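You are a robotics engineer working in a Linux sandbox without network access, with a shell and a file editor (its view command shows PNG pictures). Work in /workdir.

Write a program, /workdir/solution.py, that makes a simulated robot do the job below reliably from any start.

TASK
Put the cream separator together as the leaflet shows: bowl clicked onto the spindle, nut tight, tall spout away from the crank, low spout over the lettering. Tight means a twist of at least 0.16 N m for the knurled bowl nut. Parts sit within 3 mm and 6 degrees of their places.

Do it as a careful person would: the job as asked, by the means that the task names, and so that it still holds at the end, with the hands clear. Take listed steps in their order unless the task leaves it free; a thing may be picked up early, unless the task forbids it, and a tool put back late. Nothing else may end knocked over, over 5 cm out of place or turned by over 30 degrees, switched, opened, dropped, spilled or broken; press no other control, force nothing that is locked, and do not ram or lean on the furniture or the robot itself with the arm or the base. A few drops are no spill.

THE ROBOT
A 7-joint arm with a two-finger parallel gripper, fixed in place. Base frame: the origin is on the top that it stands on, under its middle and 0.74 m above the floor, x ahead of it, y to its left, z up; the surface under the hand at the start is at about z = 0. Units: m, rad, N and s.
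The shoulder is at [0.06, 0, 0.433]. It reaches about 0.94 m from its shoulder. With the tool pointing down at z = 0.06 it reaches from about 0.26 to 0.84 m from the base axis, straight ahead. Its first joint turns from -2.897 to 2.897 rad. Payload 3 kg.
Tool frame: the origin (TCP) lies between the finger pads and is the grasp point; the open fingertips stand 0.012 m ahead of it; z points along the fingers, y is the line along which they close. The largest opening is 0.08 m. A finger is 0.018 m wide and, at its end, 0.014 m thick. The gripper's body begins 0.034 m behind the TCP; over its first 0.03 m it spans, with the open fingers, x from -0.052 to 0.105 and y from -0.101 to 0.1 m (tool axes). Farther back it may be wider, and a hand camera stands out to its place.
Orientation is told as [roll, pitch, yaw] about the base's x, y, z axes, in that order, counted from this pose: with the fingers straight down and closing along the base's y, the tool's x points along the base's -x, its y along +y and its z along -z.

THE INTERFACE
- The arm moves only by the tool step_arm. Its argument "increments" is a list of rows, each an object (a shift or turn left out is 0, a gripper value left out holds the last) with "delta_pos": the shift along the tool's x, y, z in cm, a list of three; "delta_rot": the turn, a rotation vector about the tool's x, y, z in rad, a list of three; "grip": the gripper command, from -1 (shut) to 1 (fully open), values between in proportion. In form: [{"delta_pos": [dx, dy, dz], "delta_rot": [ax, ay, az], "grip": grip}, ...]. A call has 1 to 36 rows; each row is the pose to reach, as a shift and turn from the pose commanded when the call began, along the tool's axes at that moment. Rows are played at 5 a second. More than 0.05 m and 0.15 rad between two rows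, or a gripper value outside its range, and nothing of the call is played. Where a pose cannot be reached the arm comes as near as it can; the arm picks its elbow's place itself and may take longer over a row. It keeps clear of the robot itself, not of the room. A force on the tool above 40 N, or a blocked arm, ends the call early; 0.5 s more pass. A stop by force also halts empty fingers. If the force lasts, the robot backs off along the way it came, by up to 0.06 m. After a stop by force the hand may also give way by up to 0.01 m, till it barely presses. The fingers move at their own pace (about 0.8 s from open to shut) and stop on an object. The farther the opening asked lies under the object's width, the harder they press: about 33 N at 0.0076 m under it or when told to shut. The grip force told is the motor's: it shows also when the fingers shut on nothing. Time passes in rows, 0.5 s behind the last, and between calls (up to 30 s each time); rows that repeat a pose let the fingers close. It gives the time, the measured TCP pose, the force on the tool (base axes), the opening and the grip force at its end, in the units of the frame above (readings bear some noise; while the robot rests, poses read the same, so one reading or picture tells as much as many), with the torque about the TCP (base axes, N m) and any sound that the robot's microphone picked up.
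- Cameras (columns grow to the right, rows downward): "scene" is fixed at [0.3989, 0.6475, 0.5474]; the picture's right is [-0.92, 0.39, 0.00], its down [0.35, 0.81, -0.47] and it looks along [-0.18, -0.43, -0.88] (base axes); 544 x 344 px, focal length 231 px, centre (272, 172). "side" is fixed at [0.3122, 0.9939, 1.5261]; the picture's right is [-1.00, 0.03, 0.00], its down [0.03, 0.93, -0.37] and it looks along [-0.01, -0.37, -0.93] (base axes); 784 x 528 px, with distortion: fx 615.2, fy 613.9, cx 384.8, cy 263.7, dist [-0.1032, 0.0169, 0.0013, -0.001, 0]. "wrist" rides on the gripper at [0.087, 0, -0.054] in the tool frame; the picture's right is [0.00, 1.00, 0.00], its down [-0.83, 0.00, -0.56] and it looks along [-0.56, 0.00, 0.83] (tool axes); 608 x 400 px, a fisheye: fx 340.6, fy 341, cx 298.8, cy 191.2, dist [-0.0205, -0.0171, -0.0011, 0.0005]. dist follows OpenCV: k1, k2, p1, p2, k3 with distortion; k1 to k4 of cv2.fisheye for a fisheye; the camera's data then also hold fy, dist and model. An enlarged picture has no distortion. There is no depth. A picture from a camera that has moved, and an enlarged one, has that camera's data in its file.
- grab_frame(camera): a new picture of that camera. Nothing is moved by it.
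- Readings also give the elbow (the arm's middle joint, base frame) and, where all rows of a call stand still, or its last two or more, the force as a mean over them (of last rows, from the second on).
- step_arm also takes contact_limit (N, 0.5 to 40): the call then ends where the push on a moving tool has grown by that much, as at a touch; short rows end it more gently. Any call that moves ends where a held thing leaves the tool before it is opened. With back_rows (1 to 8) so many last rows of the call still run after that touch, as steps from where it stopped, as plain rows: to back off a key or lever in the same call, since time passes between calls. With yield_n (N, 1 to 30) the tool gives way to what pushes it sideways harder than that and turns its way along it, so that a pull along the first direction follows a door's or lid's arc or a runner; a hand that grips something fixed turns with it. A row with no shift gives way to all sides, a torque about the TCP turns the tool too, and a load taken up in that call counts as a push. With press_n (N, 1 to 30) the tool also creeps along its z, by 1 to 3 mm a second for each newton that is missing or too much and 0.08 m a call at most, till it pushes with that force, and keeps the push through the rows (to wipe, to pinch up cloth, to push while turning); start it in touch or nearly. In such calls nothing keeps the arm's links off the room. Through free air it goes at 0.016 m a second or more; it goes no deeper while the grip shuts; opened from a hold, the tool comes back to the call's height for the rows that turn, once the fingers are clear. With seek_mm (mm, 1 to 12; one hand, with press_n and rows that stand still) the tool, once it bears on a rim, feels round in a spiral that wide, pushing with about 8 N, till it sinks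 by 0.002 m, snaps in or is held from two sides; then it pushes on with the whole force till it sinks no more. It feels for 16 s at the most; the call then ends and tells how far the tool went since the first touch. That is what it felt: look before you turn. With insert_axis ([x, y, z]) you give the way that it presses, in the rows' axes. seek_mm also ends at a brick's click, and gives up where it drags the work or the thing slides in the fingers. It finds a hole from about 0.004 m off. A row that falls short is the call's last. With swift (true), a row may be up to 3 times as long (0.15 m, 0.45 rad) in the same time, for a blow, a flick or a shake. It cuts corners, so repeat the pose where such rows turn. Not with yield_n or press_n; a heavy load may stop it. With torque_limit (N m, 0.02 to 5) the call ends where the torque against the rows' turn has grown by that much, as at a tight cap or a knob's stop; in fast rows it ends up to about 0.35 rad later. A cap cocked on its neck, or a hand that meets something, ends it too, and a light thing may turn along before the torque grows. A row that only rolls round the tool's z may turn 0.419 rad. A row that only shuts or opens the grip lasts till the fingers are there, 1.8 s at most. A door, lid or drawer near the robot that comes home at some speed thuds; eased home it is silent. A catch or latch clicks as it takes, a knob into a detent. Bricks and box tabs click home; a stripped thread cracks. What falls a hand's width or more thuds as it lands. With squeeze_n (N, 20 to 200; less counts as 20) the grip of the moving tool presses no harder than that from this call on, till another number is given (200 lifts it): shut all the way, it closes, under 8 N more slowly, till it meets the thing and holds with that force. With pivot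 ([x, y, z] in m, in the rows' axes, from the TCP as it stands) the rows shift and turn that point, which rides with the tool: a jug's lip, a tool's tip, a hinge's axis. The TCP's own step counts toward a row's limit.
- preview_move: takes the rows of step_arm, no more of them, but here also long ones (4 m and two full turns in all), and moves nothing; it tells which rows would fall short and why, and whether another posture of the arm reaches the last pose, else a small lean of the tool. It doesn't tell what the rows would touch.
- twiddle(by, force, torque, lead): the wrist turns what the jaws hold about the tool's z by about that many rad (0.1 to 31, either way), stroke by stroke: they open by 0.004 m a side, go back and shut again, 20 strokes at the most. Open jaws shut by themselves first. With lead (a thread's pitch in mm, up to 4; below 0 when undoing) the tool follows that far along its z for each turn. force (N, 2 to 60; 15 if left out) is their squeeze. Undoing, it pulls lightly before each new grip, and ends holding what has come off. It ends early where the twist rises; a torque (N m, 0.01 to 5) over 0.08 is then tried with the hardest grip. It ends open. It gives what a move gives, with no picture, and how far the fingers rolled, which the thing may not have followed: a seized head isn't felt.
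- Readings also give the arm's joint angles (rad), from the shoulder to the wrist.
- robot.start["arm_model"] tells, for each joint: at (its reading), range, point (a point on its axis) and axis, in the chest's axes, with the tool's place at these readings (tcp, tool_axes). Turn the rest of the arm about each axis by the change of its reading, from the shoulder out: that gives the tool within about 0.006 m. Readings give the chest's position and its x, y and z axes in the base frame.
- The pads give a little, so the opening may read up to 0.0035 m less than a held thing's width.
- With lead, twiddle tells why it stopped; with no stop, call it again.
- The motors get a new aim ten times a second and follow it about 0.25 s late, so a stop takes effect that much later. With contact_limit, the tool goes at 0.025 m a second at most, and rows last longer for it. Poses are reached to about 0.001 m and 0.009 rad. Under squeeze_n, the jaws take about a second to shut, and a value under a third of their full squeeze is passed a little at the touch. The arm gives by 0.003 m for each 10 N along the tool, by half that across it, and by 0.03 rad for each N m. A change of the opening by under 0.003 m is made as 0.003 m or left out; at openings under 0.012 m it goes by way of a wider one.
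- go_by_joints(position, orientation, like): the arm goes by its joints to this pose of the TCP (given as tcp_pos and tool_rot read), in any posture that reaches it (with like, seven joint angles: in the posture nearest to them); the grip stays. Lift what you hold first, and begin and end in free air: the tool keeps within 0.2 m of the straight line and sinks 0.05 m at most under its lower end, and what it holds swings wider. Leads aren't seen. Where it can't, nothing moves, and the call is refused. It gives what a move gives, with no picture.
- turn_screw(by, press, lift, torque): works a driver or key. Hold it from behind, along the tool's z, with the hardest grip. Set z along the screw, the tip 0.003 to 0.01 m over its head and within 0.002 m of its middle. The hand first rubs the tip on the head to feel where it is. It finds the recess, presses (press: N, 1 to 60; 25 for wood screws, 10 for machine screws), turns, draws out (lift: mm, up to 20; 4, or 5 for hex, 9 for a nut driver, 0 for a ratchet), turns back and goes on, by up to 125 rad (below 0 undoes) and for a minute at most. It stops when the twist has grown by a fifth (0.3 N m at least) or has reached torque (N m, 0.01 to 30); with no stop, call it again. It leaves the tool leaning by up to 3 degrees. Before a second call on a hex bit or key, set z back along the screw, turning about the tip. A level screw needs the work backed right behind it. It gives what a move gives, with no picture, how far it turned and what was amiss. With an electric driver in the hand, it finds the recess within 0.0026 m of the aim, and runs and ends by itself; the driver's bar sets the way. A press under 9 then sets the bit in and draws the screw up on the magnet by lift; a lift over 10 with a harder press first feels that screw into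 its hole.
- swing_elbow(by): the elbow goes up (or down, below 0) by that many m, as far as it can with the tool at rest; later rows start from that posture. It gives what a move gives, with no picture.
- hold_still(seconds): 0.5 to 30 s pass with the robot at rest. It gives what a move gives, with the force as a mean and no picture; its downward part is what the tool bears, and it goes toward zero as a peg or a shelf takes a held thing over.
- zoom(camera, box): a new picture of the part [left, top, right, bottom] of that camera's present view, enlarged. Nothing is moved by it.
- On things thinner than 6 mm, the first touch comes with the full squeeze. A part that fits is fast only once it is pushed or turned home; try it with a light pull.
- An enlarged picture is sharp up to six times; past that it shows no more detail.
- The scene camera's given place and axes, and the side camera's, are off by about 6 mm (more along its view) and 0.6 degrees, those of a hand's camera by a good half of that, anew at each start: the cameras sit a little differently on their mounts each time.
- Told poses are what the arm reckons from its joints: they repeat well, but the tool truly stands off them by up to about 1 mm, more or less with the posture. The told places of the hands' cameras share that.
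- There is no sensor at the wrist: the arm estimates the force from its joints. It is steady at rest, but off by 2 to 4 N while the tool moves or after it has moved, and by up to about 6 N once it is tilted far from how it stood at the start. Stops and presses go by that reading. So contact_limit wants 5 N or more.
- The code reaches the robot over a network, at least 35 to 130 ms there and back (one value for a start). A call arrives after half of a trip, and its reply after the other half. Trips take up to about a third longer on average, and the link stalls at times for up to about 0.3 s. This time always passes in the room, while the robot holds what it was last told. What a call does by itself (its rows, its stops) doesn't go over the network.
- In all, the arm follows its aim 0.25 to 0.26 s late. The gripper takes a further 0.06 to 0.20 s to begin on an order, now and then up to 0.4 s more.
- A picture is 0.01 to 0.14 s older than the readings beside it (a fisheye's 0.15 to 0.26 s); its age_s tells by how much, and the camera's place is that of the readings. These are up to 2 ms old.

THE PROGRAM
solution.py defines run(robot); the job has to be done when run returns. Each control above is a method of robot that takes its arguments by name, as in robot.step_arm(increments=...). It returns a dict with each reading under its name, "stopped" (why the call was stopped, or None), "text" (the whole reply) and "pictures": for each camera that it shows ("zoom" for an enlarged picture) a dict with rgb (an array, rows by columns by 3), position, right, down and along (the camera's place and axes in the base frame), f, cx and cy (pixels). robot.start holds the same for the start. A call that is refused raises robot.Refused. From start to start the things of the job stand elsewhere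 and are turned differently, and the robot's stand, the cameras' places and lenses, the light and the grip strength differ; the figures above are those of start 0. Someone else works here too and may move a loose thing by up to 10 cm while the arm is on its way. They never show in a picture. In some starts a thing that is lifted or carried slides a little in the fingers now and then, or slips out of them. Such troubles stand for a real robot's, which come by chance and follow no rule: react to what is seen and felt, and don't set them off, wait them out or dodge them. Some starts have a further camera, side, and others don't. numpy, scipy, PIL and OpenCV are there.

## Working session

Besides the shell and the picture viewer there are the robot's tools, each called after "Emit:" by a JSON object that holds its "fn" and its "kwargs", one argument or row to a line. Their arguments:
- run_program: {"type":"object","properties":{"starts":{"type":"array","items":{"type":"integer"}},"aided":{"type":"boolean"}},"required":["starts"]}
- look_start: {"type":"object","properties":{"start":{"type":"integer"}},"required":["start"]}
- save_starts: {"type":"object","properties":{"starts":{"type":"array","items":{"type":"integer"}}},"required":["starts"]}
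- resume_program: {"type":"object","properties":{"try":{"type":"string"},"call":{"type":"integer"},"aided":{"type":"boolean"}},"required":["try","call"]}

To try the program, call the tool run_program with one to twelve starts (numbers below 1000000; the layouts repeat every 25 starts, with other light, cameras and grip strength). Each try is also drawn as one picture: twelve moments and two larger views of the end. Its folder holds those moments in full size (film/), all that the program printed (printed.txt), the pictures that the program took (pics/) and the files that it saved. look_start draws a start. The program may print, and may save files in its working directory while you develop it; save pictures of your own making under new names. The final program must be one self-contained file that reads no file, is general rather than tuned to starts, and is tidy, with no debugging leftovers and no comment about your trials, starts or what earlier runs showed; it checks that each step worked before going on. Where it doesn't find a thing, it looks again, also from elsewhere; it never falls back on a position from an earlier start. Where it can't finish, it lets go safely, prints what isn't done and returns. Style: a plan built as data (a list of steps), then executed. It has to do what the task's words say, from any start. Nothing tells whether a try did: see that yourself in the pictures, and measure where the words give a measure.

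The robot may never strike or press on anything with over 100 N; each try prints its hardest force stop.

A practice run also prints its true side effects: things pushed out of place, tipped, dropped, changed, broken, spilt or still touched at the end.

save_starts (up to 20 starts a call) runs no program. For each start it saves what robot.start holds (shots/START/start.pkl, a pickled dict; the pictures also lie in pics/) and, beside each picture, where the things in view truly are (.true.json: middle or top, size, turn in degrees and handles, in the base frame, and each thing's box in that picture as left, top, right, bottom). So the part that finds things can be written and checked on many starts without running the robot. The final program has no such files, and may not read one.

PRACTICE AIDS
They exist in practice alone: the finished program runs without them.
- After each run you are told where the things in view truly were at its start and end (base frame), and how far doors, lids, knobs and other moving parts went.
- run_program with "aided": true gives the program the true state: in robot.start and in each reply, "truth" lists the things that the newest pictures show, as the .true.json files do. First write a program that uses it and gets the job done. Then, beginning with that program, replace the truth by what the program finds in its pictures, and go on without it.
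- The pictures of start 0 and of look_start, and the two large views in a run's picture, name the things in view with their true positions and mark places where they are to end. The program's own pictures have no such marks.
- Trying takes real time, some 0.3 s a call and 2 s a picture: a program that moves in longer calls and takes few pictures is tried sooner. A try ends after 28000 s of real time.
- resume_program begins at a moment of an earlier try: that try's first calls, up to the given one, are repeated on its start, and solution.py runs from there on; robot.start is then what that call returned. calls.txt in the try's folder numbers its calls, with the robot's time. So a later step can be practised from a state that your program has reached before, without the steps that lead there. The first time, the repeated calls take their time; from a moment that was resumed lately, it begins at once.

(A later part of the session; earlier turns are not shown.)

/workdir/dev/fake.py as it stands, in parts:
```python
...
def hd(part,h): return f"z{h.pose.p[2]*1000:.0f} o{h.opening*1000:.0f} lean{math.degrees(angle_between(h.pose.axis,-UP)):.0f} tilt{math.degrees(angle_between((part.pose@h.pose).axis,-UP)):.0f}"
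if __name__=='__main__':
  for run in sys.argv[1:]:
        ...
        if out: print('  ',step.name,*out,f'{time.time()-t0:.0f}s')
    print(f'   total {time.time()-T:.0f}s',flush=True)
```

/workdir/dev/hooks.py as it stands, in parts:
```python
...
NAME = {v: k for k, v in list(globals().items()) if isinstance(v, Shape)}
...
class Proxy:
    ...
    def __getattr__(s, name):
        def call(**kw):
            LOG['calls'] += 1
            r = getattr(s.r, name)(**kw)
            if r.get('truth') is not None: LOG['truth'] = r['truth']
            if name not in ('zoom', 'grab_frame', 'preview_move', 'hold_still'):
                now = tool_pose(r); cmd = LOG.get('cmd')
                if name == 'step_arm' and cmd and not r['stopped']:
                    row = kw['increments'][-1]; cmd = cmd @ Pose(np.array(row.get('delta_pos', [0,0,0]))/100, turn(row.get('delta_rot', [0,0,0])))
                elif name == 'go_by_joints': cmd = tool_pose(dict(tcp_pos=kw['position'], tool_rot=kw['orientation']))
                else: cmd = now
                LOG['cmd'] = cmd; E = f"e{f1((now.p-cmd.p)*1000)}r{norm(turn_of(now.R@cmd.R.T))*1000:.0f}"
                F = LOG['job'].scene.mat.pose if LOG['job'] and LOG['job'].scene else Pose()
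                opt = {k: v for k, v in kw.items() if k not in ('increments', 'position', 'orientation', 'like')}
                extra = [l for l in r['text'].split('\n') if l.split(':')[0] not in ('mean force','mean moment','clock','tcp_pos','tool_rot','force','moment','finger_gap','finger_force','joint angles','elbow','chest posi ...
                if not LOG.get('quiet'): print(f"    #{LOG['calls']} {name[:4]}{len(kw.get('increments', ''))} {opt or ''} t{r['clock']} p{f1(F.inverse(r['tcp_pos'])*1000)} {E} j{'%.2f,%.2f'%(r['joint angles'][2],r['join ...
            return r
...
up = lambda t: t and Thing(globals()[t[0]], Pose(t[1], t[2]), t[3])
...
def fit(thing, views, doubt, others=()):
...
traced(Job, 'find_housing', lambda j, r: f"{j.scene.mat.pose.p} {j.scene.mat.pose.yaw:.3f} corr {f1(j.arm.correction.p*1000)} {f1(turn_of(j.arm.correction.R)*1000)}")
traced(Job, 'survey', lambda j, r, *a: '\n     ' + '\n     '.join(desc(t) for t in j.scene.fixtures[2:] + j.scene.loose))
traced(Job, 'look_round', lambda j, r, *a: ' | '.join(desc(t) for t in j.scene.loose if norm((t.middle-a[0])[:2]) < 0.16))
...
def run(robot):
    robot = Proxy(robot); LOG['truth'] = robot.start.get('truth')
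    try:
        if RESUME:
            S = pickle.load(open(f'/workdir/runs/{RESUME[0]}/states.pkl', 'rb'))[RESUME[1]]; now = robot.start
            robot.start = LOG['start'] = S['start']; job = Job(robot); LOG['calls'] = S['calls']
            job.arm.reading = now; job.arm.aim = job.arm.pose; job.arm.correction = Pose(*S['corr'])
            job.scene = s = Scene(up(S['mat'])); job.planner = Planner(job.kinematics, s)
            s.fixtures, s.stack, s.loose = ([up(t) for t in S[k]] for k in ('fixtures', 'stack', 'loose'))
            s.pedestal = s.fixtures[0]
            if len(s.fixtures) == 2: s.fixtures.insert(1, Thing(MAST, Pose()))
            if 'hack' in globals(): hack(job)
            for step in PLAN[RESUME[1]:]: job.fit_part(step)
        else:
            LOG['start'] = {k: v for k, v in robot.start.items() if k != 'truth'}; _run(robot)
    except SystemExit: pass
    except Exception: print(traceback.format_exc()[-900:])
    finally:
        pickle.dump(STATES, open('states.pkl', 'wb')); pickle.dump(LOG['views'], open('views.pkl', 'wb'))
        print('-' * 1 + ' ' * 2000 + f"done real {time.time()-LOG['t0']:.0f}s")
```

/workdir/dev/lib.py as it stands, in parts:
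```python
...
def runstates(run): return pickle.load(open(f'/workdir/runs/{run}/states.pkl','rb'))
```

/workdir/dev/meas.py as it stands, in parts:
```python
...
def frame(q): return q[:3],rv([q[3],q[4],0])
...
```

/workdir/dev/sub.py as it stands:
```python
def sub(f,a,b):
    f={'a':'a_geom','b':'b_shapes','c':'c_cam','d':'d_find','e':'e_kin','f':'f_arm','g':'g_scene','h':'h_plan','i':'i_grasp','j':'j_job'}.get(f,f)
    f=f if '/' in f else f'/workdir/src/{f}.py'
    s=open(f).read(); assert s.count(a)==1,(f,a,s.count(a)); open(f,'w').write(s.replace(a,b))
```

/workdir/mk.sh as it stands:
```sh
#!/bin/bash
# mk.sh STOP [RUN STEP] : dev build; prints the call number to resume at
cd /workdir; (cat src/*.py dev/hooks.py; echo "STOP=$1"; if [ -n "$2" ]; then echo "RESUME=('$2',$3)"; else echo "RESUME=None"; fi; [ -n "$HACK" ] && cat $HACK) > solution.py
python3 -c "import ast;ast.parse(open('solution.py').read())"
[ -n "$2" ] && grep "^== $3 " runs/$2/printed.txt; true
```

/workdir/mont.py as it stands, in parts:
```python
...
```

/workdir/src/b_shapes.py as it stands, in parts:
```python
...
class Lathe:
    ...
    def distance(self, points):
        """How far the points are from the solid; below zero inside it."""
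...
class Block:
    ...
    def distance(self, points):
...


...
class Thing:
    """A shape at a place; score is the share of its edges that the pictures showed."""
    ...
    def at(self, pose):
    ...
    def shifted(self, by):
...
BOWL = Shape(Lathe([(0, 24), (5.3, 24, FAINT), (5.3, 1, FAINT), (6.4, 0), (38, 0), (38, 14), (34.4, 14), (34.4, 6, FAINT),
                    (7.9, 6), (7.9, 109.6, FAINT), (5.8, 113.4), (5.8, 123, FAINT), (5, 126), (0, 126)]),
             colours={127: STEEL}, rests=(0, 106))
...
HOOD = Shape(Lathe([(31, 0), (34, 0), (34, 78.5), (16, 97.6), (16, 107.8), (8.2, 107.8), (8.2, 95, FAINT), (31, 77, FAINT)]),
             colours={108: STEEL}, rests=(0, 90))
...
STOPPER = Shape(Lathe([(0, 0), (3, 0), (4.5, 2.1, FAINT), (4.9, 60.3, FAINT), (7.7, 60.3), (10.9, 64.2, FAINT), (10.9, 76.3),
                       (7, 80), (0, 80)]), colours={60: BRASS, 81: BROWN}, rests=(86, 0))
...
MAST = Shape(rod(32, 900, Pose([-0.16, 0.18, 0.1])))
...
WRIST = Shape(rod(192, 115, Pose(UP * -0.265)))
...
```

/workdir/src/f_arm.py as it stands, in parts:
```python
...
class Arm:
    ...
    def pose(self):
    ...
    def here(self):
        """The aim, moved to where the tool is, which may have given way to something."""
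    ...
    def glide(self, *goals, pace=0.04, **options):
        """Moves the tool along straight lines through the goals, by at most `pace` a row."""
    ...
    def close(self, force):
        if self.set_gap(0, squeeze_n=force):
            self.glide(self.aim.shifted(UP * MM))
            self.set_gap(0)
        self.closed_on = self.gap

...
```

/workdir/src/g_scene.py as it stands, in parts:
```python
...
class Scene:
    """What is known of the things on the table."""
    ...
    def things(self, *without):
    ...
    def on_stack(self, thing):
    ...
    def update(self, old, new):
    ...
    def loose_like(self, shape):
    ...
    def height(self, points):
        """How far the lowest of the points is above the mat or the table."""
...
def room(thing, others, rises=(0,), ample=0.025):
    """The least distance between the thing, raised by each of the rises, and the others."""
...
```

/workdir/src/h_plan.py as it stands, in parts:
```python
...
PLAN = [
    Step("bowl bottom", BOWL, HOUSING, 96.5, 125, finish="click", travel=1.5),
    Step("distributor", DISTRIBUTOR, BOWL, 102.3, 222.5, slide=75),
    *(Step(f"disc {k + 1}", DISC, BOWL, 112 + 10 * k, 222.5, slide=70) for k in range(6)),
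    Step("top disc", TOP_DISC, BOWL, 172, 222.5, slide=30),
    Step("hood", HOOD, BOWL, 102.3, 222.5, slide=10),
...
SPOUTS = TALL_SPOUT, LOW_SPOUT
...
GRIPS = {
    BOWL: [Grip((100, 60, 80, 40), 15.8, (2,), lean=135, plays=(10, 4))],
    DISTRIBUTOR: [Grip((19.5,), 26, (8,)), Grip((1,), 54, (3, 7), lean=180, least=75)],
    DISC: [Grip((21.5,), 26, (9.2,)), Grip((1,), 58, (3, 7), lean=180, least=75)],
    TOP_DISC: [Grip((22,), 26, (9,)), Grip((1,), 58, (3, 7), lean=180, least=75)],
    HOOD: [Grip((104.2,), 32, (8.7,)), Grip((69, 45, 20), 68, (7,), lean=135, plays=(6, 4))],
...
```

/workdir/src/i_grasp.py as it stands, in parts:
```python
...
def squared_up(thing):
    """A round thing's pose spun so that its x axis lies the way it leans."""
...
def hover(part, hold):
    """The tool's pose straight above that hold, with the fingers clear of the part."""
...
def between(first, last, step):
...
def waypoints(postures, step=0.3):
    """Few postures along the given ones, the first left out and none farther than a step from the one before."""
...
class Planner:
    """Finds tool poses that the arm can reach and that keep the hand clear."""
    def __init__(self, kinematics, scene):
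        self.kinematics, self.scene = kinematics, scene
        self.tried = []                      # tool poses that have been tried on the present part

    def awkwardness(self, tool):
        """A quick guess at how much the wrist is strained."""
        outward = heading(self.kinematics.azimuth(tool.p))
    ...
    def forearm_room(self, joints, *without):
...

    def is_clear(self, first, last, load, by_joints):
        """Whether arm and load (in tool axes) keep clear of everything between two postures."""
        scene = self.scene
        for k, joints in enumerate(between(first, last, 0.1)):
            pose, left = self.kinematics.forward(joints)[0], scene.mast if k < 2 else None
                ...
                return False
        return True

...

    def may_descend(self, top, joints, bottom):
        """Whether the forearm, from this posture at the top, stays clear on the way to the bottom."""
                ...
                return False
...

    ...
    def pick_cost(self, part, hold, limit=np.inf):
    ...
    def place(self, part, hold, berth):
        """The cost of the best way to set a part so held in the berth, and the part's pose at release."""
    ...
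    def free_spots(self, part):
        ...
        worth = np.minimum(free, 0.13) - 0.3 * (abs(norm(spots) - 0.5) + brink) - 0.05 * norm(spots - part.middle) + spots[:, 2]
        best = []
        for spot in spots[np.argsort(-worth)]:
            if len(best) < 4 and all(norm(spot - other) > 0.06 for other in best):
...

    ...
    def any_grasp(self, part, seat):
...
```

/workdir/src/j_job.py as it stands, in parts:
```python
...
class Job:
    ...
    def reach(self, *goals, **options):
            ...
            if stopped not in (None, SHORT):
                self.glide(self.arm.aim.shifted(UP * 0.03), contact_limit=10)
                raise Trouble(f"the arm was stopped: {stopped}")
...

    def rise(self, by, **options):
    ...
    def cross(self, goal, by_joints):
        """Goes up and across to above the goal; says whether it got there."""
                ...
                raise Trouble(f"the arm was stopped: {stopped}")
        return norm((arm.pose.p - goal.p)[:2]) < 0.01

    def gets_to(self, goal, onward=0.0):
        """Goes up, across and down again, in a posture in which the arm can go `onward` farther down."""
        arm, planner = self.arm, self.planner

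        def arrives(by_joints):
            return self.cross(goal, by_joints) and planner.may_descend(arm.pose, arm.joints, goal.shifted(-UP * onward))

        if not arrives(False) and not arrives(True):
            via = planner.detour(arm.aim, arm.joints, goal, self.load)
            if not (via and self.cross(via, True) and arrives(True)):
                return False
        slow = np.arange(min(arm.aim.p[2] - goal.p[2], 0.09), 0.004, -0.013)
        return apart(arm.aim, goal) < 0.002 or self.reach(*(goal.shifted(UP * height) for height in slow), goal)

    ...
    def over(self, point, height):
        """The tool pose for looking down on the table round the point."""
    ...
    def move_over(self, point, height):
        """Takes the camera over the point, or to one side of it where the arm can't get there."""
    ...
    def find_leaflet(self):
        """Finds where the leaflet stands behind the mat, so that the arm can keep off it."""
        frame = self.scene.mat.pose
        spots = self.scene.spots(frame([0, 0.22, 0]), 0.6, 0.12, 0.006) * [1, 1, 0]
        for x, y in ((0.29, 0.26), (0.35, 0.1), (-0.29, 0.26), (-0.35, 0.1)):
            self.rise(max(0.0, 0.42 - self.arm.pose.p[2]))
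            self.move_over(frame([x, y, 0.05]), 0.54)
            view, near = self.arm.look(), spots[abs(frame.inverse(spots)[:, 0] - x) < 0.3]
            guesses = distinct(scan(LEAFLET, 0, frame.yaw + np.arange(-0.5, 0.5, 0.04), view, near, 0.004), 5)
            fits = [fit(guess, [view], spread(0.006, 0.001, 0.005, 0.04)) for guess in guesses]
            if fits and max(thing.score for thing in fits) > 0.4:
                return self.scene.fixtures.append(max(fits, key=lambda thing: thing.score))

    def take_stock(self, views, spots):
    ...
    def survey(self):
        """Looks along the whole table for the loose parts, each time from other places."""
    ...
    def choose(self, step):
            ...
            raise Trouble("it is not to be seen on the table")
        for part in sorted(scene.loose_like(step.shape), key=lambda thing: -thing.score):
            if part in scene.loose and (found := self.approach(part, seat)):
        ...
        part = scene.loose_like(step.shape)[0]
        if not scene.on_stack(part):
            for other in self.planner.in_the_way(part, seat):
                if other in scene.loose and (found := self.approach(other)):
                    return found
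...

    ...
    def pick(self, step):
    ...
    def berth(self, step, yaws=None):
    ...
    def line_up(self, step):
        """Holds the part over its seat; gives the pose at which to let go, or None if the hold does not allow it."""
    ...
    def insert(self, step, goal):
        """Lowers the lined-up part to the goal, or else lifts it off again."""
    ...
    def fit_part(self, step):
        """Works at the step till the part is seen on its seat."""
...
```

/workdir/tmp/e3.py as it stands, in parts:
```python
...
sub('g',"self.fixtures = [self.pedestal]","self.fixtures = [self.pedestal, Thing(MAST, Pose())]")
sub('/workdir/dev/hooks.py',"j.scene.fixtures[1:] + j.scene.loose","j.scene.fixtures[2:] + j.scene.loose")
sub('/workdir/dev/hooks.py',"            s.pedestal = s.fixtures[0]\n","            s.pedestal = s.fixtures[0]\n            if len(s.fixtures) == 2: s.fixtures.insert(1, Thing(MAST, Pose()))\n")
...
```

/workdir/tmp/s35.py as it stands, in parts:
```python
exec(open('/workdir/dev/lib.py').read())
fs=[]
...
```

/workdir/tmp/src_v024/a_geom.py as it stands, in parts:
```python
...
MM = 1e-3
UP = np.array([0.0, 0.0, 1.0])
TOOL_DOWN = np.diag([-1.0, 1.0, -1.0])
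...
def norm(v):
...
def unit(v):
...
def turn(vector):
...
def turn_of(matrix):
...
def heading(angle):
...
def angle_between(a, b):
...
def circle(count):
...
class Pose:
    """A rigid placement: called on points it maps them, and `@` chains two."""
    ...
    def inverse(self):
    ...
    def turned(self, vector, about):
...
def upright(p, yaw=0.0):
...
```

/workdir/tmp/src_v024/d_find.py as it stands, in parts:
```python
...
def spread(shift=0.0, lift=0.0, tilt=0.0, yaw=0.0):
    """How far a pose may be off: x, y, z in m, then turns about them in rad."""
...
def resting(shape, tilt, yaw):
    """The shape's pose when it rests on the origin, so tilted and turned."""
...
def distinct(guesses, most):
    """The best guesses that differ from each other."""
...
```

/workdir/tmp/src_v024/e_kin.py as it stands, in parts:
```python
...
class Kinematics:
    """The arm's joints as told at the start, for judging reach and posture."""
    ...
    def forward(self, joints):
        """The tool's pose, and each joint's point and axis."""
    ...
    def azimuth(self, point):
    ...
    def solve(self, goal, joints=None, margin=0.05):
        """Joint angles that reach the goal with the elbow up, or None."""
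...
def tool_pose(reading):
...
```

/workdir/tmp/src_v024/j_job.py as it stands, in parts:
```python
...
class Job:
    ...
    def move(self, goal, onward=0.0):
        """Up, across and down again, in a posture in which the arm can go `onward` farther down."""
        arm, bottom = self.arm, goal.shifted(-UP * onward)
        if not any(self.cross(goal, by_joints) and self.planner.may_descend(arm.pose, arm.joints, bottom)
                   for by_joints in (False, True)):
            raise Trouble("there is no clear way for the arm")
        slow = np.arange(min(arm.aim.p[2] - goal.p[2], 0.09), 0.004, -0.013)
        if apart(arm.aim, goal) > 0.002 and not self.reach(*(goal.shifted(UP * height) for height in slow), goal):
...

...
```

View /workdir/tmp/o.png

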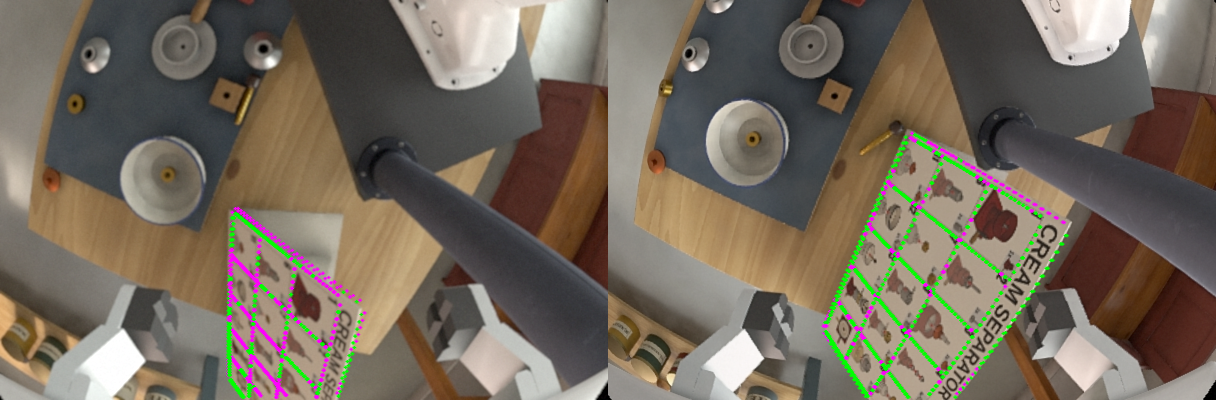

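```bash
cd /workdir && python3 - <<'EOF'
import sys; sys.path.insert(0,'dev')
from sub import sub
sub('j','''        frame = self.scene.mat.pose
        spots = self.scene.spots(frame([0, 0.22, 0]), 0.6, 0.12, 0.006) * [1, 1, 0]
''','''        frame, fits = self.scene.mat.pose, []
        spots = self.scene.spots(frame([0, 0.22, 0]), 0.66, 0.12, 0.006)
''')
sub('j','''spots[abs(frame.inverse(spots)[:, 0] - x) < 0.3]
''','''spots[abs(frame.inverse(spots)[:, 0] - x) < 0.35] * [1, 1, 0]
''')
sub('j','''            fits = [fit(guess, [view], spread(0.006, 0.001, 0.005, 0.04)) for guess in guesses]
            if fits and max(thing.score for thing in fits) > 0.4:
                return self.scene.fixtures.append(max(fits, key=lambda thing: thing.score))
''','''            fits += [fit(guess, [view], spread(0.006, 0.001, 0.005, 0.04)) for guess in guesses]
            if any(thing.score > 0.4 for thing in fits):
                break
        self.scene.fixtures += distinct(fits, 1)
''')
sub('dev/hooks.py',"s.pedestal = s.fixtures[0]\n            if len(s.fixtures) == 2: s.fixtures.insert(1, Thing(MAST, Pose()))","if len(s.fixtures) == 2: s.fixtures.insert(1, Thing(MAST, Pose()))\n            s.pedestal, s.mast = s.fixtures[:2]")
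EOF
cat > dev/sim.py <<'EOF'
# kinematic stand-in: whole job with perfect perception. sim.py RUN[:seed] ...
exec(open('/workdir/dev/lib.py').read())
class Refused(Exception): pass
class Fake:
    Refused=Refused
    def __init__(s,start): s.start=start; s.K=Kinematics(start); s.j=np.array(start['joint angles']); s.gap=0.08; s.force=0; s.n=0; s.worst=0; s.job=None; s.near=(1,'')
    def read(s,stopped=None,text=''):
        s.n+=1; P=s.K.forward(s.j)[0]; s.worst=max(s.worst,abs(s.j[2]))
        return {'tcp_pos':P.p,'tool_rot':Rotation.from_matrix(P.R@TOOL_DOWN).as_euler('xyz'),'joint angles':s.j,'finger_gap':s.gap,'finger_force':s.force,'stopped':stopped,'text':text}
    def step_arm(s,increments,**k):
        P=s.K.forward(s.j)[0]; last=Pose()
        for row in increments:
            if 'grip' in row:
                s.gap,s.force=(row['grip']+1)*0.04,0
                if s.gap==0 and 'squeeze_n' in k: s.gap,s.force=s.job.lasthold.width,30
                continue
            d=Pose(np.array(row.get('delta_pos',[0,0,0]))/100,turn(row.get('delta_rot',[0,0,0])))
            assert norm(d.p-last.p)<0.05 and norm(turn_of(d.R@last.R.T))<0.15; last=d
            j=s.K.solve(P@d,s.j,0.0)
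            if j is None: break
            s.j=j
        return s.read(text='heard: snap' if k.get('contact_limit')==14 else '')
    def go_by_joints(s,position,orientation,like): s.j=np.array(like); return s.read()
class SimJob(Job):
    def choose(s,step): part,hold=Job.choose(s,step); s.lasthold=hold; s.log.append(f"t{math.degrees(part.pose.tilt):.0f}{'' if part.shape is step.shape else NAME[part.shape][:5]}g{GRIPS[hold.shape].index(hold.grip)}/{math.degrees(angle_between((part.pose@hold.pose).axis,-UP)):.0f}") if part.pose.tilt>0.4 or part.shape is not step.shape else 0; return part,hold
    def inspect(s,thing): return thing
    def in_hand(s): pass
    def click(s,step): pass
    def tighten(s,step): pass
    def nest(s,goal): return True
    def take_stock(s,views,spots):
        if s.fell: s.scene.loose.append(s.fell); s.fell=None
    def let_go(s):
        Job.let_go(s); p=s.astray
        if 0.3<p.pose.tilt<1: s.fell=p.at(upright([*p.pose.p[:2],s.scene.spots(p.pose.p,0,0)[0,2]]))
    def shove(s,part):
        r=s.planner.shove(part); s.log.append('shove' if r else 'noshove')
        if r: s.fell=part.shifted(r[1].p-r[0].p-0.008*unit(r[1].p-r[0].p))
        Job.shove(s,part)
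    def account_for(s,step,fastened=False):
        seat=s.seat(step); m=seat(step.shape.middle); az=s.kinematics.azimuth(seat.p)
        if step.shape in SPOUTS and not s.gets_to(s.over(m,0.3)): s.log.append('noview')
        s.astray=None; s.scene.stack.append(Thing(step.shape,seat))
_det=Planner.detour
def detour(p,*a): r=_det(p,*a); JOB.log.append('via' if r else 'novia'); return r
Planner.detour=detour
def toss(sc,t,rng,tilt):
    for _ in range(200):
        spot=sc.spots(t.middle+np.r_[rng.uniform(-.12,.12,2),0],0,0)[0]; q=sc.mat.pose.inverse(spot)
        n=t.at(resting(t.shape,tilt,rng.uniform(0,math.tau)).shifted(spot))
        if abs(q[0])<0.44 and -0.2<q[1]<0.2 and abs(sc.height(n.cloud))<0.001 and all(min(o.distance(n.cloud).min(),n.distance(o.cloud).min())>0.001 for o in sc.things(t) if norm(o.middle-n.middle)<o.shape.radius+n.shape.radius): return sc.update(t,n)
    return t
def make(arg):
    global JOB
    run,*seed=arg.split(':'); st=runstates(run)[0]; rob=Fake(st['start']); JOB=rob.job=job=SimJob(rob); job.log=[]; job.fell=None; job.arm.look=lambda *a:None
    job.scene=sc=Scene(up(st['stack'][0])); job.planner=Planner(job.kinematics,sc); sc.fixtures+=[up(t) for t in st['fixtures'][-1:]]; sc.loose=[up(t) for t in st['loose']]
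    if seed:
        rng=np.random.default_rng(int(seed[0])); parts=[t for t in sc.loose if t.shape in GRIPS]
        for i in rng.permutation(len(parts))[:5]:
            t=parts[i]; toss(sc,t,rng,rng.choice(t.shape.rests) if t.shape is not STOPPER else t.shape.rests[0])
    return job,rob
if __name__=='__main__':
  for arg in sys.argv[1:]:
    job,rob=make(arg); T=time.time(); print('##',arg)
    try:
        f=job.scene.mat.pose; job.rise(max(0,0.42-job.arm.pose.p[2])); job.move_over(f([0.29,0.26,0.05]),0.54); job.survey()
        for step in PLAN:
            n=rob.n; rob.worst=0; job.fit_part(step)
            if job.log or rob.worst>1.1 or rob.n-n>40: print('  ',step.name,*job.log,f'calls {rob.n-n} j3 {rob.worst:.1f}',flush=True)
            job.log=[]
    except Trouble as e: print('   FAILED',e,job.log[:6])
    print(f'   {time.time()-T:.0f}s',flush=True)
EOF
export OMP_NUM_THREADS=1 OPENBLAS_NUM_THREADS=1; (timeout 560 python3 dev/sim.py 022_start8 024_start9 022_start1 | uniq -c > tmp/a.txt 2>&1 &  timeout 560 python3 dev/sim.py 024_start6:1 024_start14:2 024_start3:3 | uniq -c > tmp/b.txt 2>&1; wait); cat tmp/a.txt tmp/b.txt | cut -c6-200
```

```text
 1 ## 022_start8
 1    bowl bottom novia novia novia t0bowl g1/45 t105g0/48 calls 42 j3 0.3
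 1 hood: things are not where they were
 1 hood: it is not to be seen on the table
 1    nut t33g0/33 calls 17 j3 0.1
 1 stopper: things are not where they were
 1 stopper: it is not to be seen on the table
 1    stopper novia t85g5/30 calls 37 j3 0.1
 1    147s
 1 ## 024_start9
 1 bowl bottom: things are not where they were
 1 bowl bottom: it is not to be seen on the table
 1    bowl bottom t0low cg0/15 t106g0/22 calls 43 j3 0.2
17 disc 6: there is no clear way for the arm
 1    FAILED the disc 6 would not go on ['via', 'novia', 'novia', 'novia', 'novia', 'novia']
 1    150s
 1 ## 022_start1
 1    bowl bottom novia novia novia calls 15 j3 0.1
 1 hood: things are not where they were
 1 hood: it is not to be seen on the table
 1    hood t90g1/33 calls 36 j3 0.1
 1 stopper: things are not where they were
 1 stopper: it is not to be seen on the table
 1    stopper via t85g4/20 novia calls 43 j3 0.1
 1    129s
 1 ## 024_start6:1
 1    hood calls 21 j3 2.0
 1 nut: things are not where they were
 1 nut: it is not to be seen on the table
 1    nut t0milk g0/7 t90g0/15 calls 46 j3 0.2
 1 tank: things are not where they were
 1 tank: it is not to be seen on the table
 1 stopper: things are not where they were
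 1 stopper: it is not to be seen on the table
 1    stopper t88g3/30 calls 29 j3 0.1
 1    81s
 1 ## 024_start14:2
 1    bowl bottom novia calls 12 j3 0.1
 1    disc 3 t125g1/27 t125g1/38 calls 44 j3 0.1
 2 disc 5: things are not where they were
 1 disc 5: it is not to be seen on the table
 1 disc 6: it is not to be seen on the table
 1 top disc: things are not where they were
 1 top disc: it is not to be seen on the table
 1    top disc t125g1/52 calls 33 j3 0.1
 1 nut: things are not where they were
 1 nut: it is not to be seen on the table
 1    nut t90g0/21 calls 34 j3 0.2
 1    stopper t89g4/44 calls 15 j3 0.2
 1    116s
 1 ## 024_start3:3
 2 bowl bottom: things are not where they were
 1 bowl bottom: it is not to be seen on the table
 1    bowl bottom t0low cg0/15 t106g0/34 calls 49 j3 0.9
 1 top disc: things are not where they were
 1 top disc: it is not to be seen on the table
 1    top disc t125g1/50 calls 33 j3 0.2
 1    hood via calls 22 j3 1.5
 1 low spout: it is not to be seen on the table
 1 stopper: things are not where they were
 1 stopper: it is not to be seen on the table
 1    stopper t86g1/19 calls 37 j3 0.2
 1    93s
```

```bash
cd /workdir && sed -i 's/def inspect(s,thing): return thing/def inspect(s,thing): return Thing(thing.shape,thing.pose,0.9)/' dev/sim.py && cat > tmp/s36.py <<'EOF'
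exec(open('/workdir/dev/sim.py').read().split("if __name__")[0])
job,rob=make('024_start9'); st=runstates('024_start9')[7]; sc=job.scene; sc.stack=[up(t) for t in st['stack']]; sc.loose=[up(t) for t in st['loose']]
F=sc.mat.pose; print(F.p,F.yaw)
rob.j=job.kinematics.solve(Pose(F([0,0,0.246]),turn(UP*0.5)@TOOL_DOWN)); job.arm.reading=rob.read(); job.arm.aim=job.arm.pose
_r=Planner.route
def route(p,start,joints,goal,load,bj):
    r=_r(p,start,joints,goal,load,bj); print('route',np.round(F.inverse(start.p)*1000),np.round(F.inverse(goal.p)*1000),bj,r and (len(r[0]),len(r[1]),r[0][-1],r[1][-1],r[1][0])); return r
Planner.route=route
_m=Planner.may_descend
def md(p,top,j,b): r=_m(p,top,j,b); print('may_descend',r,np.round(F.inverse(top.p)*1000),j); return r
Planner.may_descend=md
try: job.pick(PLAN[7]); print('PICKED'); job.place(PLAN[7])
except Trouble as e: print(e)
print(job.kinematics.low,job.kinematics.high)
EOF
python3 tmp/s36.py 2>&1 | cut -c1-260 | head -50
```

```text
[0.386 0.18  0.009] 1.566199970900954
route [ -0.   0. 246.] [-52. 118.  70.] False (5, 4, array([ 0.456, -0.431,  0.05 ,  2.729,  0.029,  0.843, -0.019]), array([ 1.569, -1.599, -0.997,  2.958, -0.999,  1.706,  0.355]), array([ 0.55 ,  0.482,  0.001,  3.027, -0.001, -0.355, -0.508]))
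route [ -0.   0. 246.] [-52. 118.  70.] True (5, 4, array([ 0.456, -0.431,  0.05 ,  2.729,  0.029,  0.843, -0.019]), array([ 1.569, -1.599, -0.997,  2.958, -0.999,  1.706,  0.355]), array([ 0.55 ,  0.482,  0.001,  3.027, -0.001, -0.355, -0.508]))
may_descend True [-52. 118.  94.] [ 0.886  0.391 -0.499  3.029 -0.698 -0.286  0.035]
PICKED
route [-53. 119.  71.] [  1.   0. 275.] False None
route [-53. 119.  71.] [  1.   0. 275.] True None
route [-53. 119.  71.] [-141.  141.  250.] True None
route [-53. 119.  71.] [-141.  141.  250.] True None
route [-53. 119.  71.] [  0. 200. 250.] True None
route [-53. 119.  71.] [  0. 200. 250.] True None
route [-53. 119.  71.] [-200.    0.  250.] True (2, 1, array([ 0.9  ,  0.387, -0.519,  3.029, -0.727, -0.284,  0.058]), array([-0.102, -0.325,  0.051,  2.945,  0.019,  0.532, -1.13 ]), array([-0.102, -0.325,  0.051,  2.945,  0.019,  0.532, -1.13 ]))
route [-200.    0.  250.] [  1.   0. 275.] True (2, 1, array([-0.102, -0.412,  0.05 ,  2.93 ,  0.023,  0.634, -1.134]), array([ 0.459, -0.263,  0.051,  2.797,  0.024,  0.607, -0.555]), array([ 0.459, -0.263,  0.051,  2.797,  0.024,  0.607, -0.555]))
route [-53. 119.  71.] [-200.    0.  250.] True (2, 1, array([ 0.9  ,  0.387, -0.519,  3.029, -0.727, -0.284,  0.058]), array([-0.102, -0.325,  0.051,  2.945,  0.019,  0.532, -1.13 ]), array([-0.102, -0.325,  0.051,  2.945,  0.019,  0.532, -1.13 ]))
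route [-200.    0.  250.] [  1.   0. 275.] True (2, 1, array([-0.102, -0.412,  0.05 ,  2.93 ,  0.023,  0.634, -1.134]), array([ 0.459, -0.263,  0.051,  2.797,  0.024,  0.607, -0.555]), array([ 0.459, -0.263,  0.051,  2.797,  0.024,  0.607, -0.555]))
may_descend True [  1.   1. 275.] [ 0.459 -0.263  0.051  2.797  0.024  0.607 -0.555]
[-2.862 -1.728 -2.862  0.105 -2.862 -0.576 -3.648] [2.862 1.728 2.862 3.037 2.862 3.124 2.077]
```

```bash
cd /workdir && cat > tmp/s37.py <<'EOF'
exec(open('/workdir/dev/sim.py').read().split("if __name__")[0])
job,rob=make('024_start9'); sc=job.scene; F=sc.mat.pose
for step in PLAN[:7]: job.fit_part(step)
pickle.dump((rob.j,[(next(n for n,s in SH.items() if s is o.shape),o.pose.p,o.pose.R,o.score) for o in sc.loose]),open('tmp/s37.pkl','wb'))
_r=Planner.route; N=[0]
def route(p,start,joints,goal,load,bj):
    r=_r(p,start,joints,goal,load,bj); N[0]+=1
    if N[0]<30: print('route',np.round(F.inverse(start.p)*1000),np.round(F.inverse(goal.p)*1000),bj,r and (len(r[0]),len(r[1]),np.round(r[0][-1],1),np.round(r[1][-1],1),np.round(r[1][0],1)))
    return r
Planner.route=route
_m=Planner.may_descend
def md(p,top,j,b): r=_m(p,top,j,b); print('may_descend',r,np.round(F.inverse(top.p)*1000),j); return r
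Planner.may_descend=md
try: job.pick(PLAN[7]); print('PICKED',rob.j); job.place(PLAN[7])
except Trouble as e: print(e)
EOF
python3 tmp/s37.py 2>&1 | cut -c1-230 | head -40
```

```text
route [  2.  -0. 247.] [-53. 119.  69.] False None
route [  2.  -0. 247.] [-53. 119.  69.] True None
route [  2.  -0. 247.] [-141.  141.  250.] True None
route [  2.  -0. 247.] [-141.  141.  250.] True None
route [  2.  -0. 247.] [  0. 200. 250.] True (1, 1, array([ 0.4, -0.1,  0.1,  2.7, -0.2,  0.8, -0.6]), array([ 1.8, -0.9, -1.1,  3. , -0.9,  1.2,  0.4]), array([ 1.8, -0.9, -1.1,  3. , -0.9,  1.2,  0.4]))
route [  0. 200. 250.] [-53. 119.  69.] True (1, 4, array([ 1.8, -0.9, -1.1,  3. , -0.9,  1.2,  0.4]), array([ 1.8,  0.1, -0.9,  3. ,  1.3,  0.1, -1.3]), array([ 0.5,  0.5,  0.1,  3. ,  0.1, -0.4, -0.5]))
route [  2.  -0. 247.] [  0. 200. 250.] True (1, 1, array([ 0.4, -0.1,  0.1,  2.7, -0.2,  0.8, -0.6]), array([ 1.8, -0.9, -1.1,  3. , -0.9,  1.2,  0.4]), array([ 1.8, -0.9, -1.1,  3. , -0.9,  1.2,  0.4]))
route [  0. 200. 250.] [-53. 119.  69.] True (1, 4, array([ 1.8, -0.9, -1.1,  3. , -0.9,  1.2,  0.4]), array([ 1.8,  0.1, -0.9,  3. ,  1.3,  0.1, -1.3]), array([ 0.5,  0.5,  0.1,  3. ,  0.1, -0.4, -0.5]))
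may_descend True [-53. 119.  94.] [ 0.157  0.417  0.557  3.029  0.728 -0.327 -1.003]
PICKED [ 0.163  0.557  0.504  2.988  0.661 -0.429 -0.99 ]
route [-53. 119.  71.] [  0.   0. 275.] False None
route [-53. 119.  71.] [  0.   0. 275.] True None
route [-53. 119.  71.] [-141.  141.  250.] True None
route [-53. 119.  71.] [-141.  141.  250.] True None
route [-53. 119.  71.] [  0. 200. 250.] True None
route [-53. 119.  71.] [  0. 200. 250.] True None
route [-53. 119.  71.] [-200.    0.  250.] True None
route [-53. 119.  71.] [-200.    0.  250.] True None
route [-53. 119.  71.] [141. 141. 250.] True None
route [-53. 119.  71.] [141. 141. 250.] True None
route [-53. 119.  71.] [-141. -141.  250.] True None
route [-53. 119.  71.] [-141. -141.  250.] True None
route [-53. 119.  71.] [200.   0. 250.] True None
route [-53. 119.  71.] [200.   0. 250.] True None
route [-53. 119.  71.] [  -0. -200.  250.] True None
route [-53. 119.  71.] [  -0. -200.  250.] True None
route [-53. 119.  71.] [ 141. -141.  250.] True None
route [-53. 119.  71.] [ 141. -141.  250.] True None
there is no clear way for the arm
```

```bash
cd /workdir && python3 - <<'EOF'
import sys,re; sys.path.insert(0,'dev')
from sub import sub
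s=open('src/i_grasp.py').read()
a=s.index('    def is_clear(self'); b=s.index('    def may_descend(self')
s=s[:a]+'''    def load_room(self, joints, load):
        """How far the load, given in tool axes, is from everything at that posture."""
        pose = self.kinematics.forward(joints)[0]
        return min(min(self.scene.height(swept.sketch), room(swept, self.scene.things()))
                   for swept in (thing.at(pose @ thing.pose) for thing in load))

    def is_clear(self, first, last, load, by_joints):
        """Whether arm and load keep clear of everything between two postures."""
        scene = self.scene
        for k, joints in enumerate(between(first, last, 0.1)):
            arm = (self.forearm_room(joints, scene.mast if k < 2 else None) if by_joints
                   else room(Thing(WRIST, self.kinematics.forward(joints)[0]), scene.things(scene.pedestal)))
            if arm < 0.018 or self.load_room(joints, load) < 0.018:
                return False
        return True

    def step_up(self, pose, joints, load, free):
        """The tool's pose and the posture a little higher: straight up or, if `free` and that
        has no room or makes the arm writhe, leaning outward and to the side with most room."""
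        def reached(pose):
            higher = self.kinematics.solve(pose, joints)
            if higher is not None and abs(higher[2]) < max(0.35, abs(joints[2]) + 0.05) and self.forearm_room(higher) > 0.01 and (
                    abs(higher - joints).max() < 0.3 or self.is_clear(joints, higher, load, True)):
                return pose, higher

        pose, tangent = pose.shifted(UP * 0.025), heading(self.kinematics.azimuth(pose.p) + math.pi / 2)
        straight = reached(pose)
        if pose.p[2] > 0.68 or not free or straight and self.load_room(straight[1], load) > MM:
            return straight if pose.p[2] <= 0.68 else None
        options = filter(None, (reached(pose.turned(tangent * lean, pose.p).shifted(0.012 * heading(angle)))
                                for lean in (0, 0.07, 0.14) for angle in circle(6)))
        rooms = [(self.load_room(option[1], load), option) for option in options]
        return max((pair for pair in rooms if pair[0] > 0.004), key=lambda pair: pair[0], default=(0, straight))[1]

    def route(self, start, joints, goal, load, by_joints):
        """The postures up from the start and from the goal, as far as the lowest clear way between them."""
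        last = self.kinematics.solve(goal)
        if last is None or self.forearm_room(last) < 0.01:
            return None
        columns, tops = ([joints], [last]), {0: start, 1: goal}
        while not self.is_clear(columns[0][-1], columns[1][-1], load, by_joints):
            for side in sorted(tops, key=lambda side: tops[side].p[2]):
                if higher := self.step_up(tops.pop(side), columns[side][-1], load, by_joints):
                    tops[side] = higher[0]
                    columns[side].append(higher[1])
                    break
            else:
                return None
        return columns

'''+s[b:]
open('src/i_grasp.py','w').write(s)
sub('j','''        arm, planner = self.arm, self.planner

        def arrives(by_joints):
            return self.cross(goal, by_joints) and planner.may_descend(arm.pose, arm.joints, goal.shifted(-UP * onward))

        if not arrives(False) and not arrives(True):
            via = planner.detour(arm.aim, arm.joints, goal, self.load)
            if not (via and self.cross(via, True) and arrives(True)):
                return False
''','''        arm, bottom = self.arm, goal.shifted(-UP * onward)
        if not any(self.cross(goal, by_joints) and self.planner.may_descend(arm.pose, arm.joints, bottom)
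                   for by_joints in (False, True)):
            return False
''')
sub('j','return norm((arm.pose.p - goal.p)[:2]) < 0.01','return norm((arm.pose.p - goal.p)[:2]) < 0.016')
s=open('dev/sim.py').read()
s=s.replace('''_det=Planner.detour
def detour(p,*a): r=_det(p,*a); JOB.log.append('via' if r else 'novia'); return r
Planner.detour=detour
''','''_rt=Planner.route
def route(p,start,joints,goal,load,bj):
    r=_rt(p,start,joints,goal,load,bj)
    if bj and not r: JOB.log.append('noroute')
    elif bj:
        off=max(norm((p.kinematics.forward(c[-1])[0].p-e.p)[:2]) for c,e in zip(r,(start,goal)))
        if off>0.005: JOB.log.append(f'aside{off*1000:.0f}/{min(p.load_room(j,load) for c in r for a,b in zip([c[0]]+waypoints(c),waypoints(c)) for j in between(a,b,0.05))*1000:.0f}')
    return r
Planner.route=route
''')
open('dev/sim.py','w').write(s)
EOF
export OMP_NUM_THREADS=1 OPENBLAS_NUM_THREADS=1; (timeout 560 python3 dev/sim.py 022_start8 024_start9 022_start1 024_start9:4 2>&1 | uniq -c > tmp/a.txt  &  timeout 560 python3 dev/sim.py 024_start6:1 024_start14:2 024_start3:3 024_start9:5 2>&1| uniq -c > tmp/b.txt; wait); cat tmp/a.txt tmp/b.txt | cut -c6-200
```

```text
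 1 ## 022_start8
 1    bowl bottom noroute noroute noroute t0bowl g1/45 t105g0/48 calls 42 j3 0.3
 1    nut t33g0/33 calls 18 j3 0.1
 1    stopper noroute t85g5/30 t86g0/41 calls 33 j3 0.1
 1    121s
 1 ## 024_start9
 1    bowl bottom t0low cg0/15 t106g0/22 t106g0/46 calls 43 j3 0.2
 1 disc 6: there is no clear way for the arm
 1    disc 6 noroute aside12/8 calls 25 j3 0.1
 1    stopper t94g2/16 t86g0/26 calls 40 j3 0.1
 1    95s
 1 ## 022_start1
 1    bowl bottom noroute noroute noroute calls 15 j3 0.1
 1    hood t90g1/33 t90g1/33 calls 47 j3 0.1
 2 stopper: there is no clear way for the arm
 1    stopper noroute noroute t85g5/30 t86g0/41 calls 33 j3 0.2
 1    181s
 1 ## 024_start9:4
 1    bowl bottom t0low cg0/15 t106g0/22 t106g0/46 calls 43 j3 0.2
 1 disc 6: there is no clear way for the arm
 1    disc 6 noroute aside12/8 calls 25 j3 0.1
 1    nut t90g0/30 calls 34 j3 0.1
 1    stopper t86g0/26 calls 21 j3 0.1
 1    101s
 1 ## 024_start6:1
 1    hood calls 21 j3 2.0
 1    nut t0milk g0/7 t90g0/15 calls 46 j3 0.2
 1    stopper t88g3/30 t86g0/26 calls 38 j3 0.1
 1    66s
 1 ## 024_start14:2
 1    bowl bottom noroute calls 12 j3 0.1
 1    disc 3 t125g1/27 t125g1/38 calls 44 j3 0.1
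 1    disc 5 t125g1/38 calls 36 j3 0.1
 1    top disc t125g1/52 calls 33 j3 0.1
 1    nut t90g0/21 aside12/23 calls 37 j3 0.3
 1    stopper t89g4/44 calls 15 j3 0.1
 1    107s
 1 ## 024_start3:3
 1    FAILED the bowl bottom would not go on ['t0low cg0/15', 't0low cg0/15', 't0low cg0/15', 't0low cg0/15', 't0low cg0/15', 't0low cg0/15']
 1    102s
 1 ## 024_start9:5
 1    bowl bottom t0low cg0/15 t106g0/22 t106g0/48 calls 44 j3 0.2
 1 disc 6: there is no clear way for the arm
 1    disc 6 noroute aside12/8 calls 25 j3 0.2
```

```bash
cd /workdir && cat > tmp/s38.py <<'EOF'
exec(open('/workdir/dev/sim.py').read().split("if __name__")[0])
def show(sc,t): return f"{NAME[t.shape]}{np.round(sc.mat.pose.inverse(t.middle)*1000)}t{math.degrees(t.pose.tilt):.0f}"
job,rob=make('024_start3:3'); sc=job.scene; F=sc.mat.pose
b=sc.loose_like(BOWL)[0]; print(show(sc,b),np.round(F.R.T@b.pose.axis,2),[show(sc,t)+f' {t.distance(b.cloud).min()*1000:.0f}' for t in sc.things(b) if t.distance(b.cloud).min()<0.13 and t.shape in NAME])
for i in range(3):
    job.pick(PLAN[0]); print('picked',NAME[job.held.shape]); job.place(PLAN[0]); print(show(sc,sc.loose[-1]))
job,rob=make('024_start6:1'); sc=job.scene; F=sc.mat.pose
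h=sc.loose_like(HOOD)[0]; print(show(sc,h),F.p); h=sc.update(h,squared_up(h)); hold=job.planner.any_grasp(h,job.berth(PLAN[9])); print(job.kinematics.solve(h.pose@hold.pose),job.planner.pick_cost(h,hold),job.kinematics.solve(hover(h,hold)))
EOF
python3 tmp/s38.py 2>&1 | cut -c1-400 | head -40
```

```text
bowl bottom[-114.  -43.   23.]t106 [ 0.4  -0.87 -0.28] ['housing[ 0.  0. 62.]t0 23', 'low cream spout[-289.  -49.   20.]t0 73', 'tall milk spout[-296.  100.   44.]t0 81', 'skimming disc[-225. -150.   12.]t0 109', 'skimming disc[-133. -137.   12.]t0 26', 'skimming disc[ -44. -184.   12.]t0 67', 'bowl hood[-195.  165.   44.]t0 117']
picked low cream spout
low cream spout[-220.  -60.   17.]t0
picked low cream spout
low cream spout[-220.  -60.   17.]t0
picked low cream spout
low cream spout[-220.  -60.   17.]t0
bowl hood[-131.  100.   54.]t0 [0.384 0.179 0.01 ]
Traceback (most recent call last):
  File "/workdir/tmp/s38.py", line 8, in <module>
    h=sc.loose_like(HOOD)[0]; print(show(sc,h),F.p); h=sc.update(h,squared_up(h)); hold=job.planner.any_grasp(h,job.berth(PLAN[9])); print(job.kinematics.solve(h.pose@hold.pose),job.planner.pick_cost(h,hold),job.kinematics.solve(hover(h,hold)))
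                                                                                                                ~~~~~~~~~^^^^^^^^^
  File "/workdir/src/j_job.py", line 298, in berth
    return Berth([self.seat(step) @ upright([0, 0, 0], yaw) for yaw in yaws], step.slide * MM,
                  ~~~~~~~~~^^^^^^
  File "/workdir/src/j_job.py", line 292, in seat
    housing, base = self.scene.stack[0].pose, next(thing.pose for thing in self.scene.stack if thing.shape is step.onto)
                                              ~~~~^^^^^^^^^^^^^^^^^^^^^^^^^^^^^^^^^^^^^^^^^^^^^^^^^^^^^^^^^^^^^^^^^^^^^^
StopIteration
```

```bash
cd /workdir && python3 - <<'EOF'
import sys,re; sys.path.insert(0,'dev')
from sub import sub
sub('i','''present part

''','''present part
        self.hemmed_in = []                  # a part from which others are being cleared away

''')
sub('i','''        best = []
        for spot in spots[np.argsort(-worth)]:''','''        for other in self.hemmed_in:
            worth -= np.maximum(0, 0.25 - norm(spots - other.middle))
        best = []
        for spot in spots[np.argsort(-worth)]:''')
sub('j','''        for part in sorted(scene.loose_like(step.shape), key=lambda thing: -thing.score):''','''        self.planner.hemmed_in = []
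        for part in sorted(scene.loose_like(step.shape), key=lambda thing: -thing.score):''')
sub('j','''        if not scene.on_stack(part):
''','''        if not scene.on_stack(part):
            self.planner.hemmed_in = [part]
''')
EOF
cat > tmp/s38.py <<'EOF'
exec(open('/workdir/dev/sim.py').read().split("if __name__")[0])
job,rob=make('024_start6:1'); sc=job.scene; F=sc.mat.pose
for step in PLAN[:9]: job.fit_part(step)
_read=Fake.read
def read(s,*a,**k):
    r=_read(s,*a,**k); print(sys._getframe(1).f_code.co_name,np.round(F.inverse(r['tcp_pos'])*1000),np.round(s.j,2),round(tool_pose(r).tilt-math.pi,2)); return r
Fake.read=read
job.fit_part(PLAN[9])
EOF
python3 tmp/s38.py 2>&1 | cut -c1-200 | head -40
```

```text
step_arm [ -0.   1. 255.] [ 0.46 -0.21  0.05  2.82  0.02  0.54 -1.08] -0.0
go_by_joints [-62.  26. 213.] [ 0.86 -0.2  -0.54  2.91 -0.29  0.52 -0.56] -0.1
go_by_joints [-114.   77.  166.] [ 1.27 -0.18 -1.14  3.   -0.59  0.5  -0.04] -0.23
go_by_joints [-129.   98.  153.] [ 1.4  -0.18 -1.33  3.03 -0.7   0.49  0.13] -0.27
step_arm [-129.   98.  135.] [ 1.91 -0.23 -1.9   2.99 -0.91  0.48  0.28] -0.27
step_arm [-129.   98.  113.] [ 1.92 -0.53 -2.04  2.91 -1.31  0.68  0.55] -0.27
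step_arm [-129.   98.  113.] [ 1.92 -0.53 -2.04  2.91 -1.31  0.68  0.55] -0.27
step_arm [-129.   98.  153.] [ 1.54 -0.34 -1.55  3.   -0.96  0.62  0.3 ] -0.27
go_by_joints [-127.  102.  170.] [ 1.42 -0.6  -1.48  2.99 -1.09  0.87  0.38] -0.27
go_by_joints [-128.   99.  194.] [ 1.34 -0.85 -1.42  2.99 -1.15  1.13  0.43] -0.27
go_by_joints [-129.   98.  203.] [ 1.32 -0.93 -1.4   2.98 -1.16  1.21  0.44] -0.27
go_by_joints [-143.   19.  308.] [ 1.01 -0.7  -0.82  2.82 -0.76  1.17  0.01] -0.26
go_by_joints [-63.  -6. 362.] [ 0.69 -0.46 -0.24  2.66 -0.37  1.13 -0.42] -0.28
go_by_joints [  2.  -0. 357.] [ 0.54 -0.34  0.05  2.58 -0.18  1.11 -0.63] -0.26
step_arm [  2.  -0. 341.] [ 0.53 -0.31  0.05  2.6  -0.18  1.06 -0.62] -0.26
step_arm [  2.  -0. 288.] [ 0.53 -0.21  0.05  2.65 -0.21  0.9  -0.59] -0.26
step_arm [  2.  -0. 235.] [ 0.52 -0.07  0.05  2.68 -0.26  0.74 -0.54] -0.26
step_arm [  2.  -0. 212.] [ 0.51 -0.    0.05  2.68 -0.29  0.67 -0.51] -0.26
step_arm [  2.  -0. 212.] [ 0.51 -0.    0.05  2.68 -0.29  0.67 -0.51] -0.26
step_arm [  2.  -0. 267.] [ 0.52 -0.16  0.05  2.67 -0.23  0.84 -0.57] -0.26
step_arm [  2.  -0. 267.] [ 0.52 -0.16  0.05  2.67 -0.23  0.84 -0.57] -0.26
```

```bash
cd /workdir && cat > tmp/h_nest.py <<'EOF'

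_ins = Job.insert
def _insert(self, step, goal):
    if step.nests and self.attempts == 1:
        for size, ang in ((1.5, 0), (1.5, 2.1), (1.5, 4.2), (2.2, 1.0), (2.2, 4.0)):
            print(f"TRIAL {step.name} {size} {ang}")
            try:
                _ins(self, step, goal.shifted(size * MM * heading(ang))); print("TRIAL ok")
                self.glide(self.arm.here.shifted(UP * 0.02), pace=0.006, yield_n=3)
            except Trouble as e: print("TRIAL failed", e)
            goal = self.line_up(step)
    return _ins(self, step, goal)
Job.insert = _insert
EOF
HACK=tmp/h_nest.py ./mk.sh 99 024_start17 11
```

```text
== 11 tall spout after call 338 real 2035s
```

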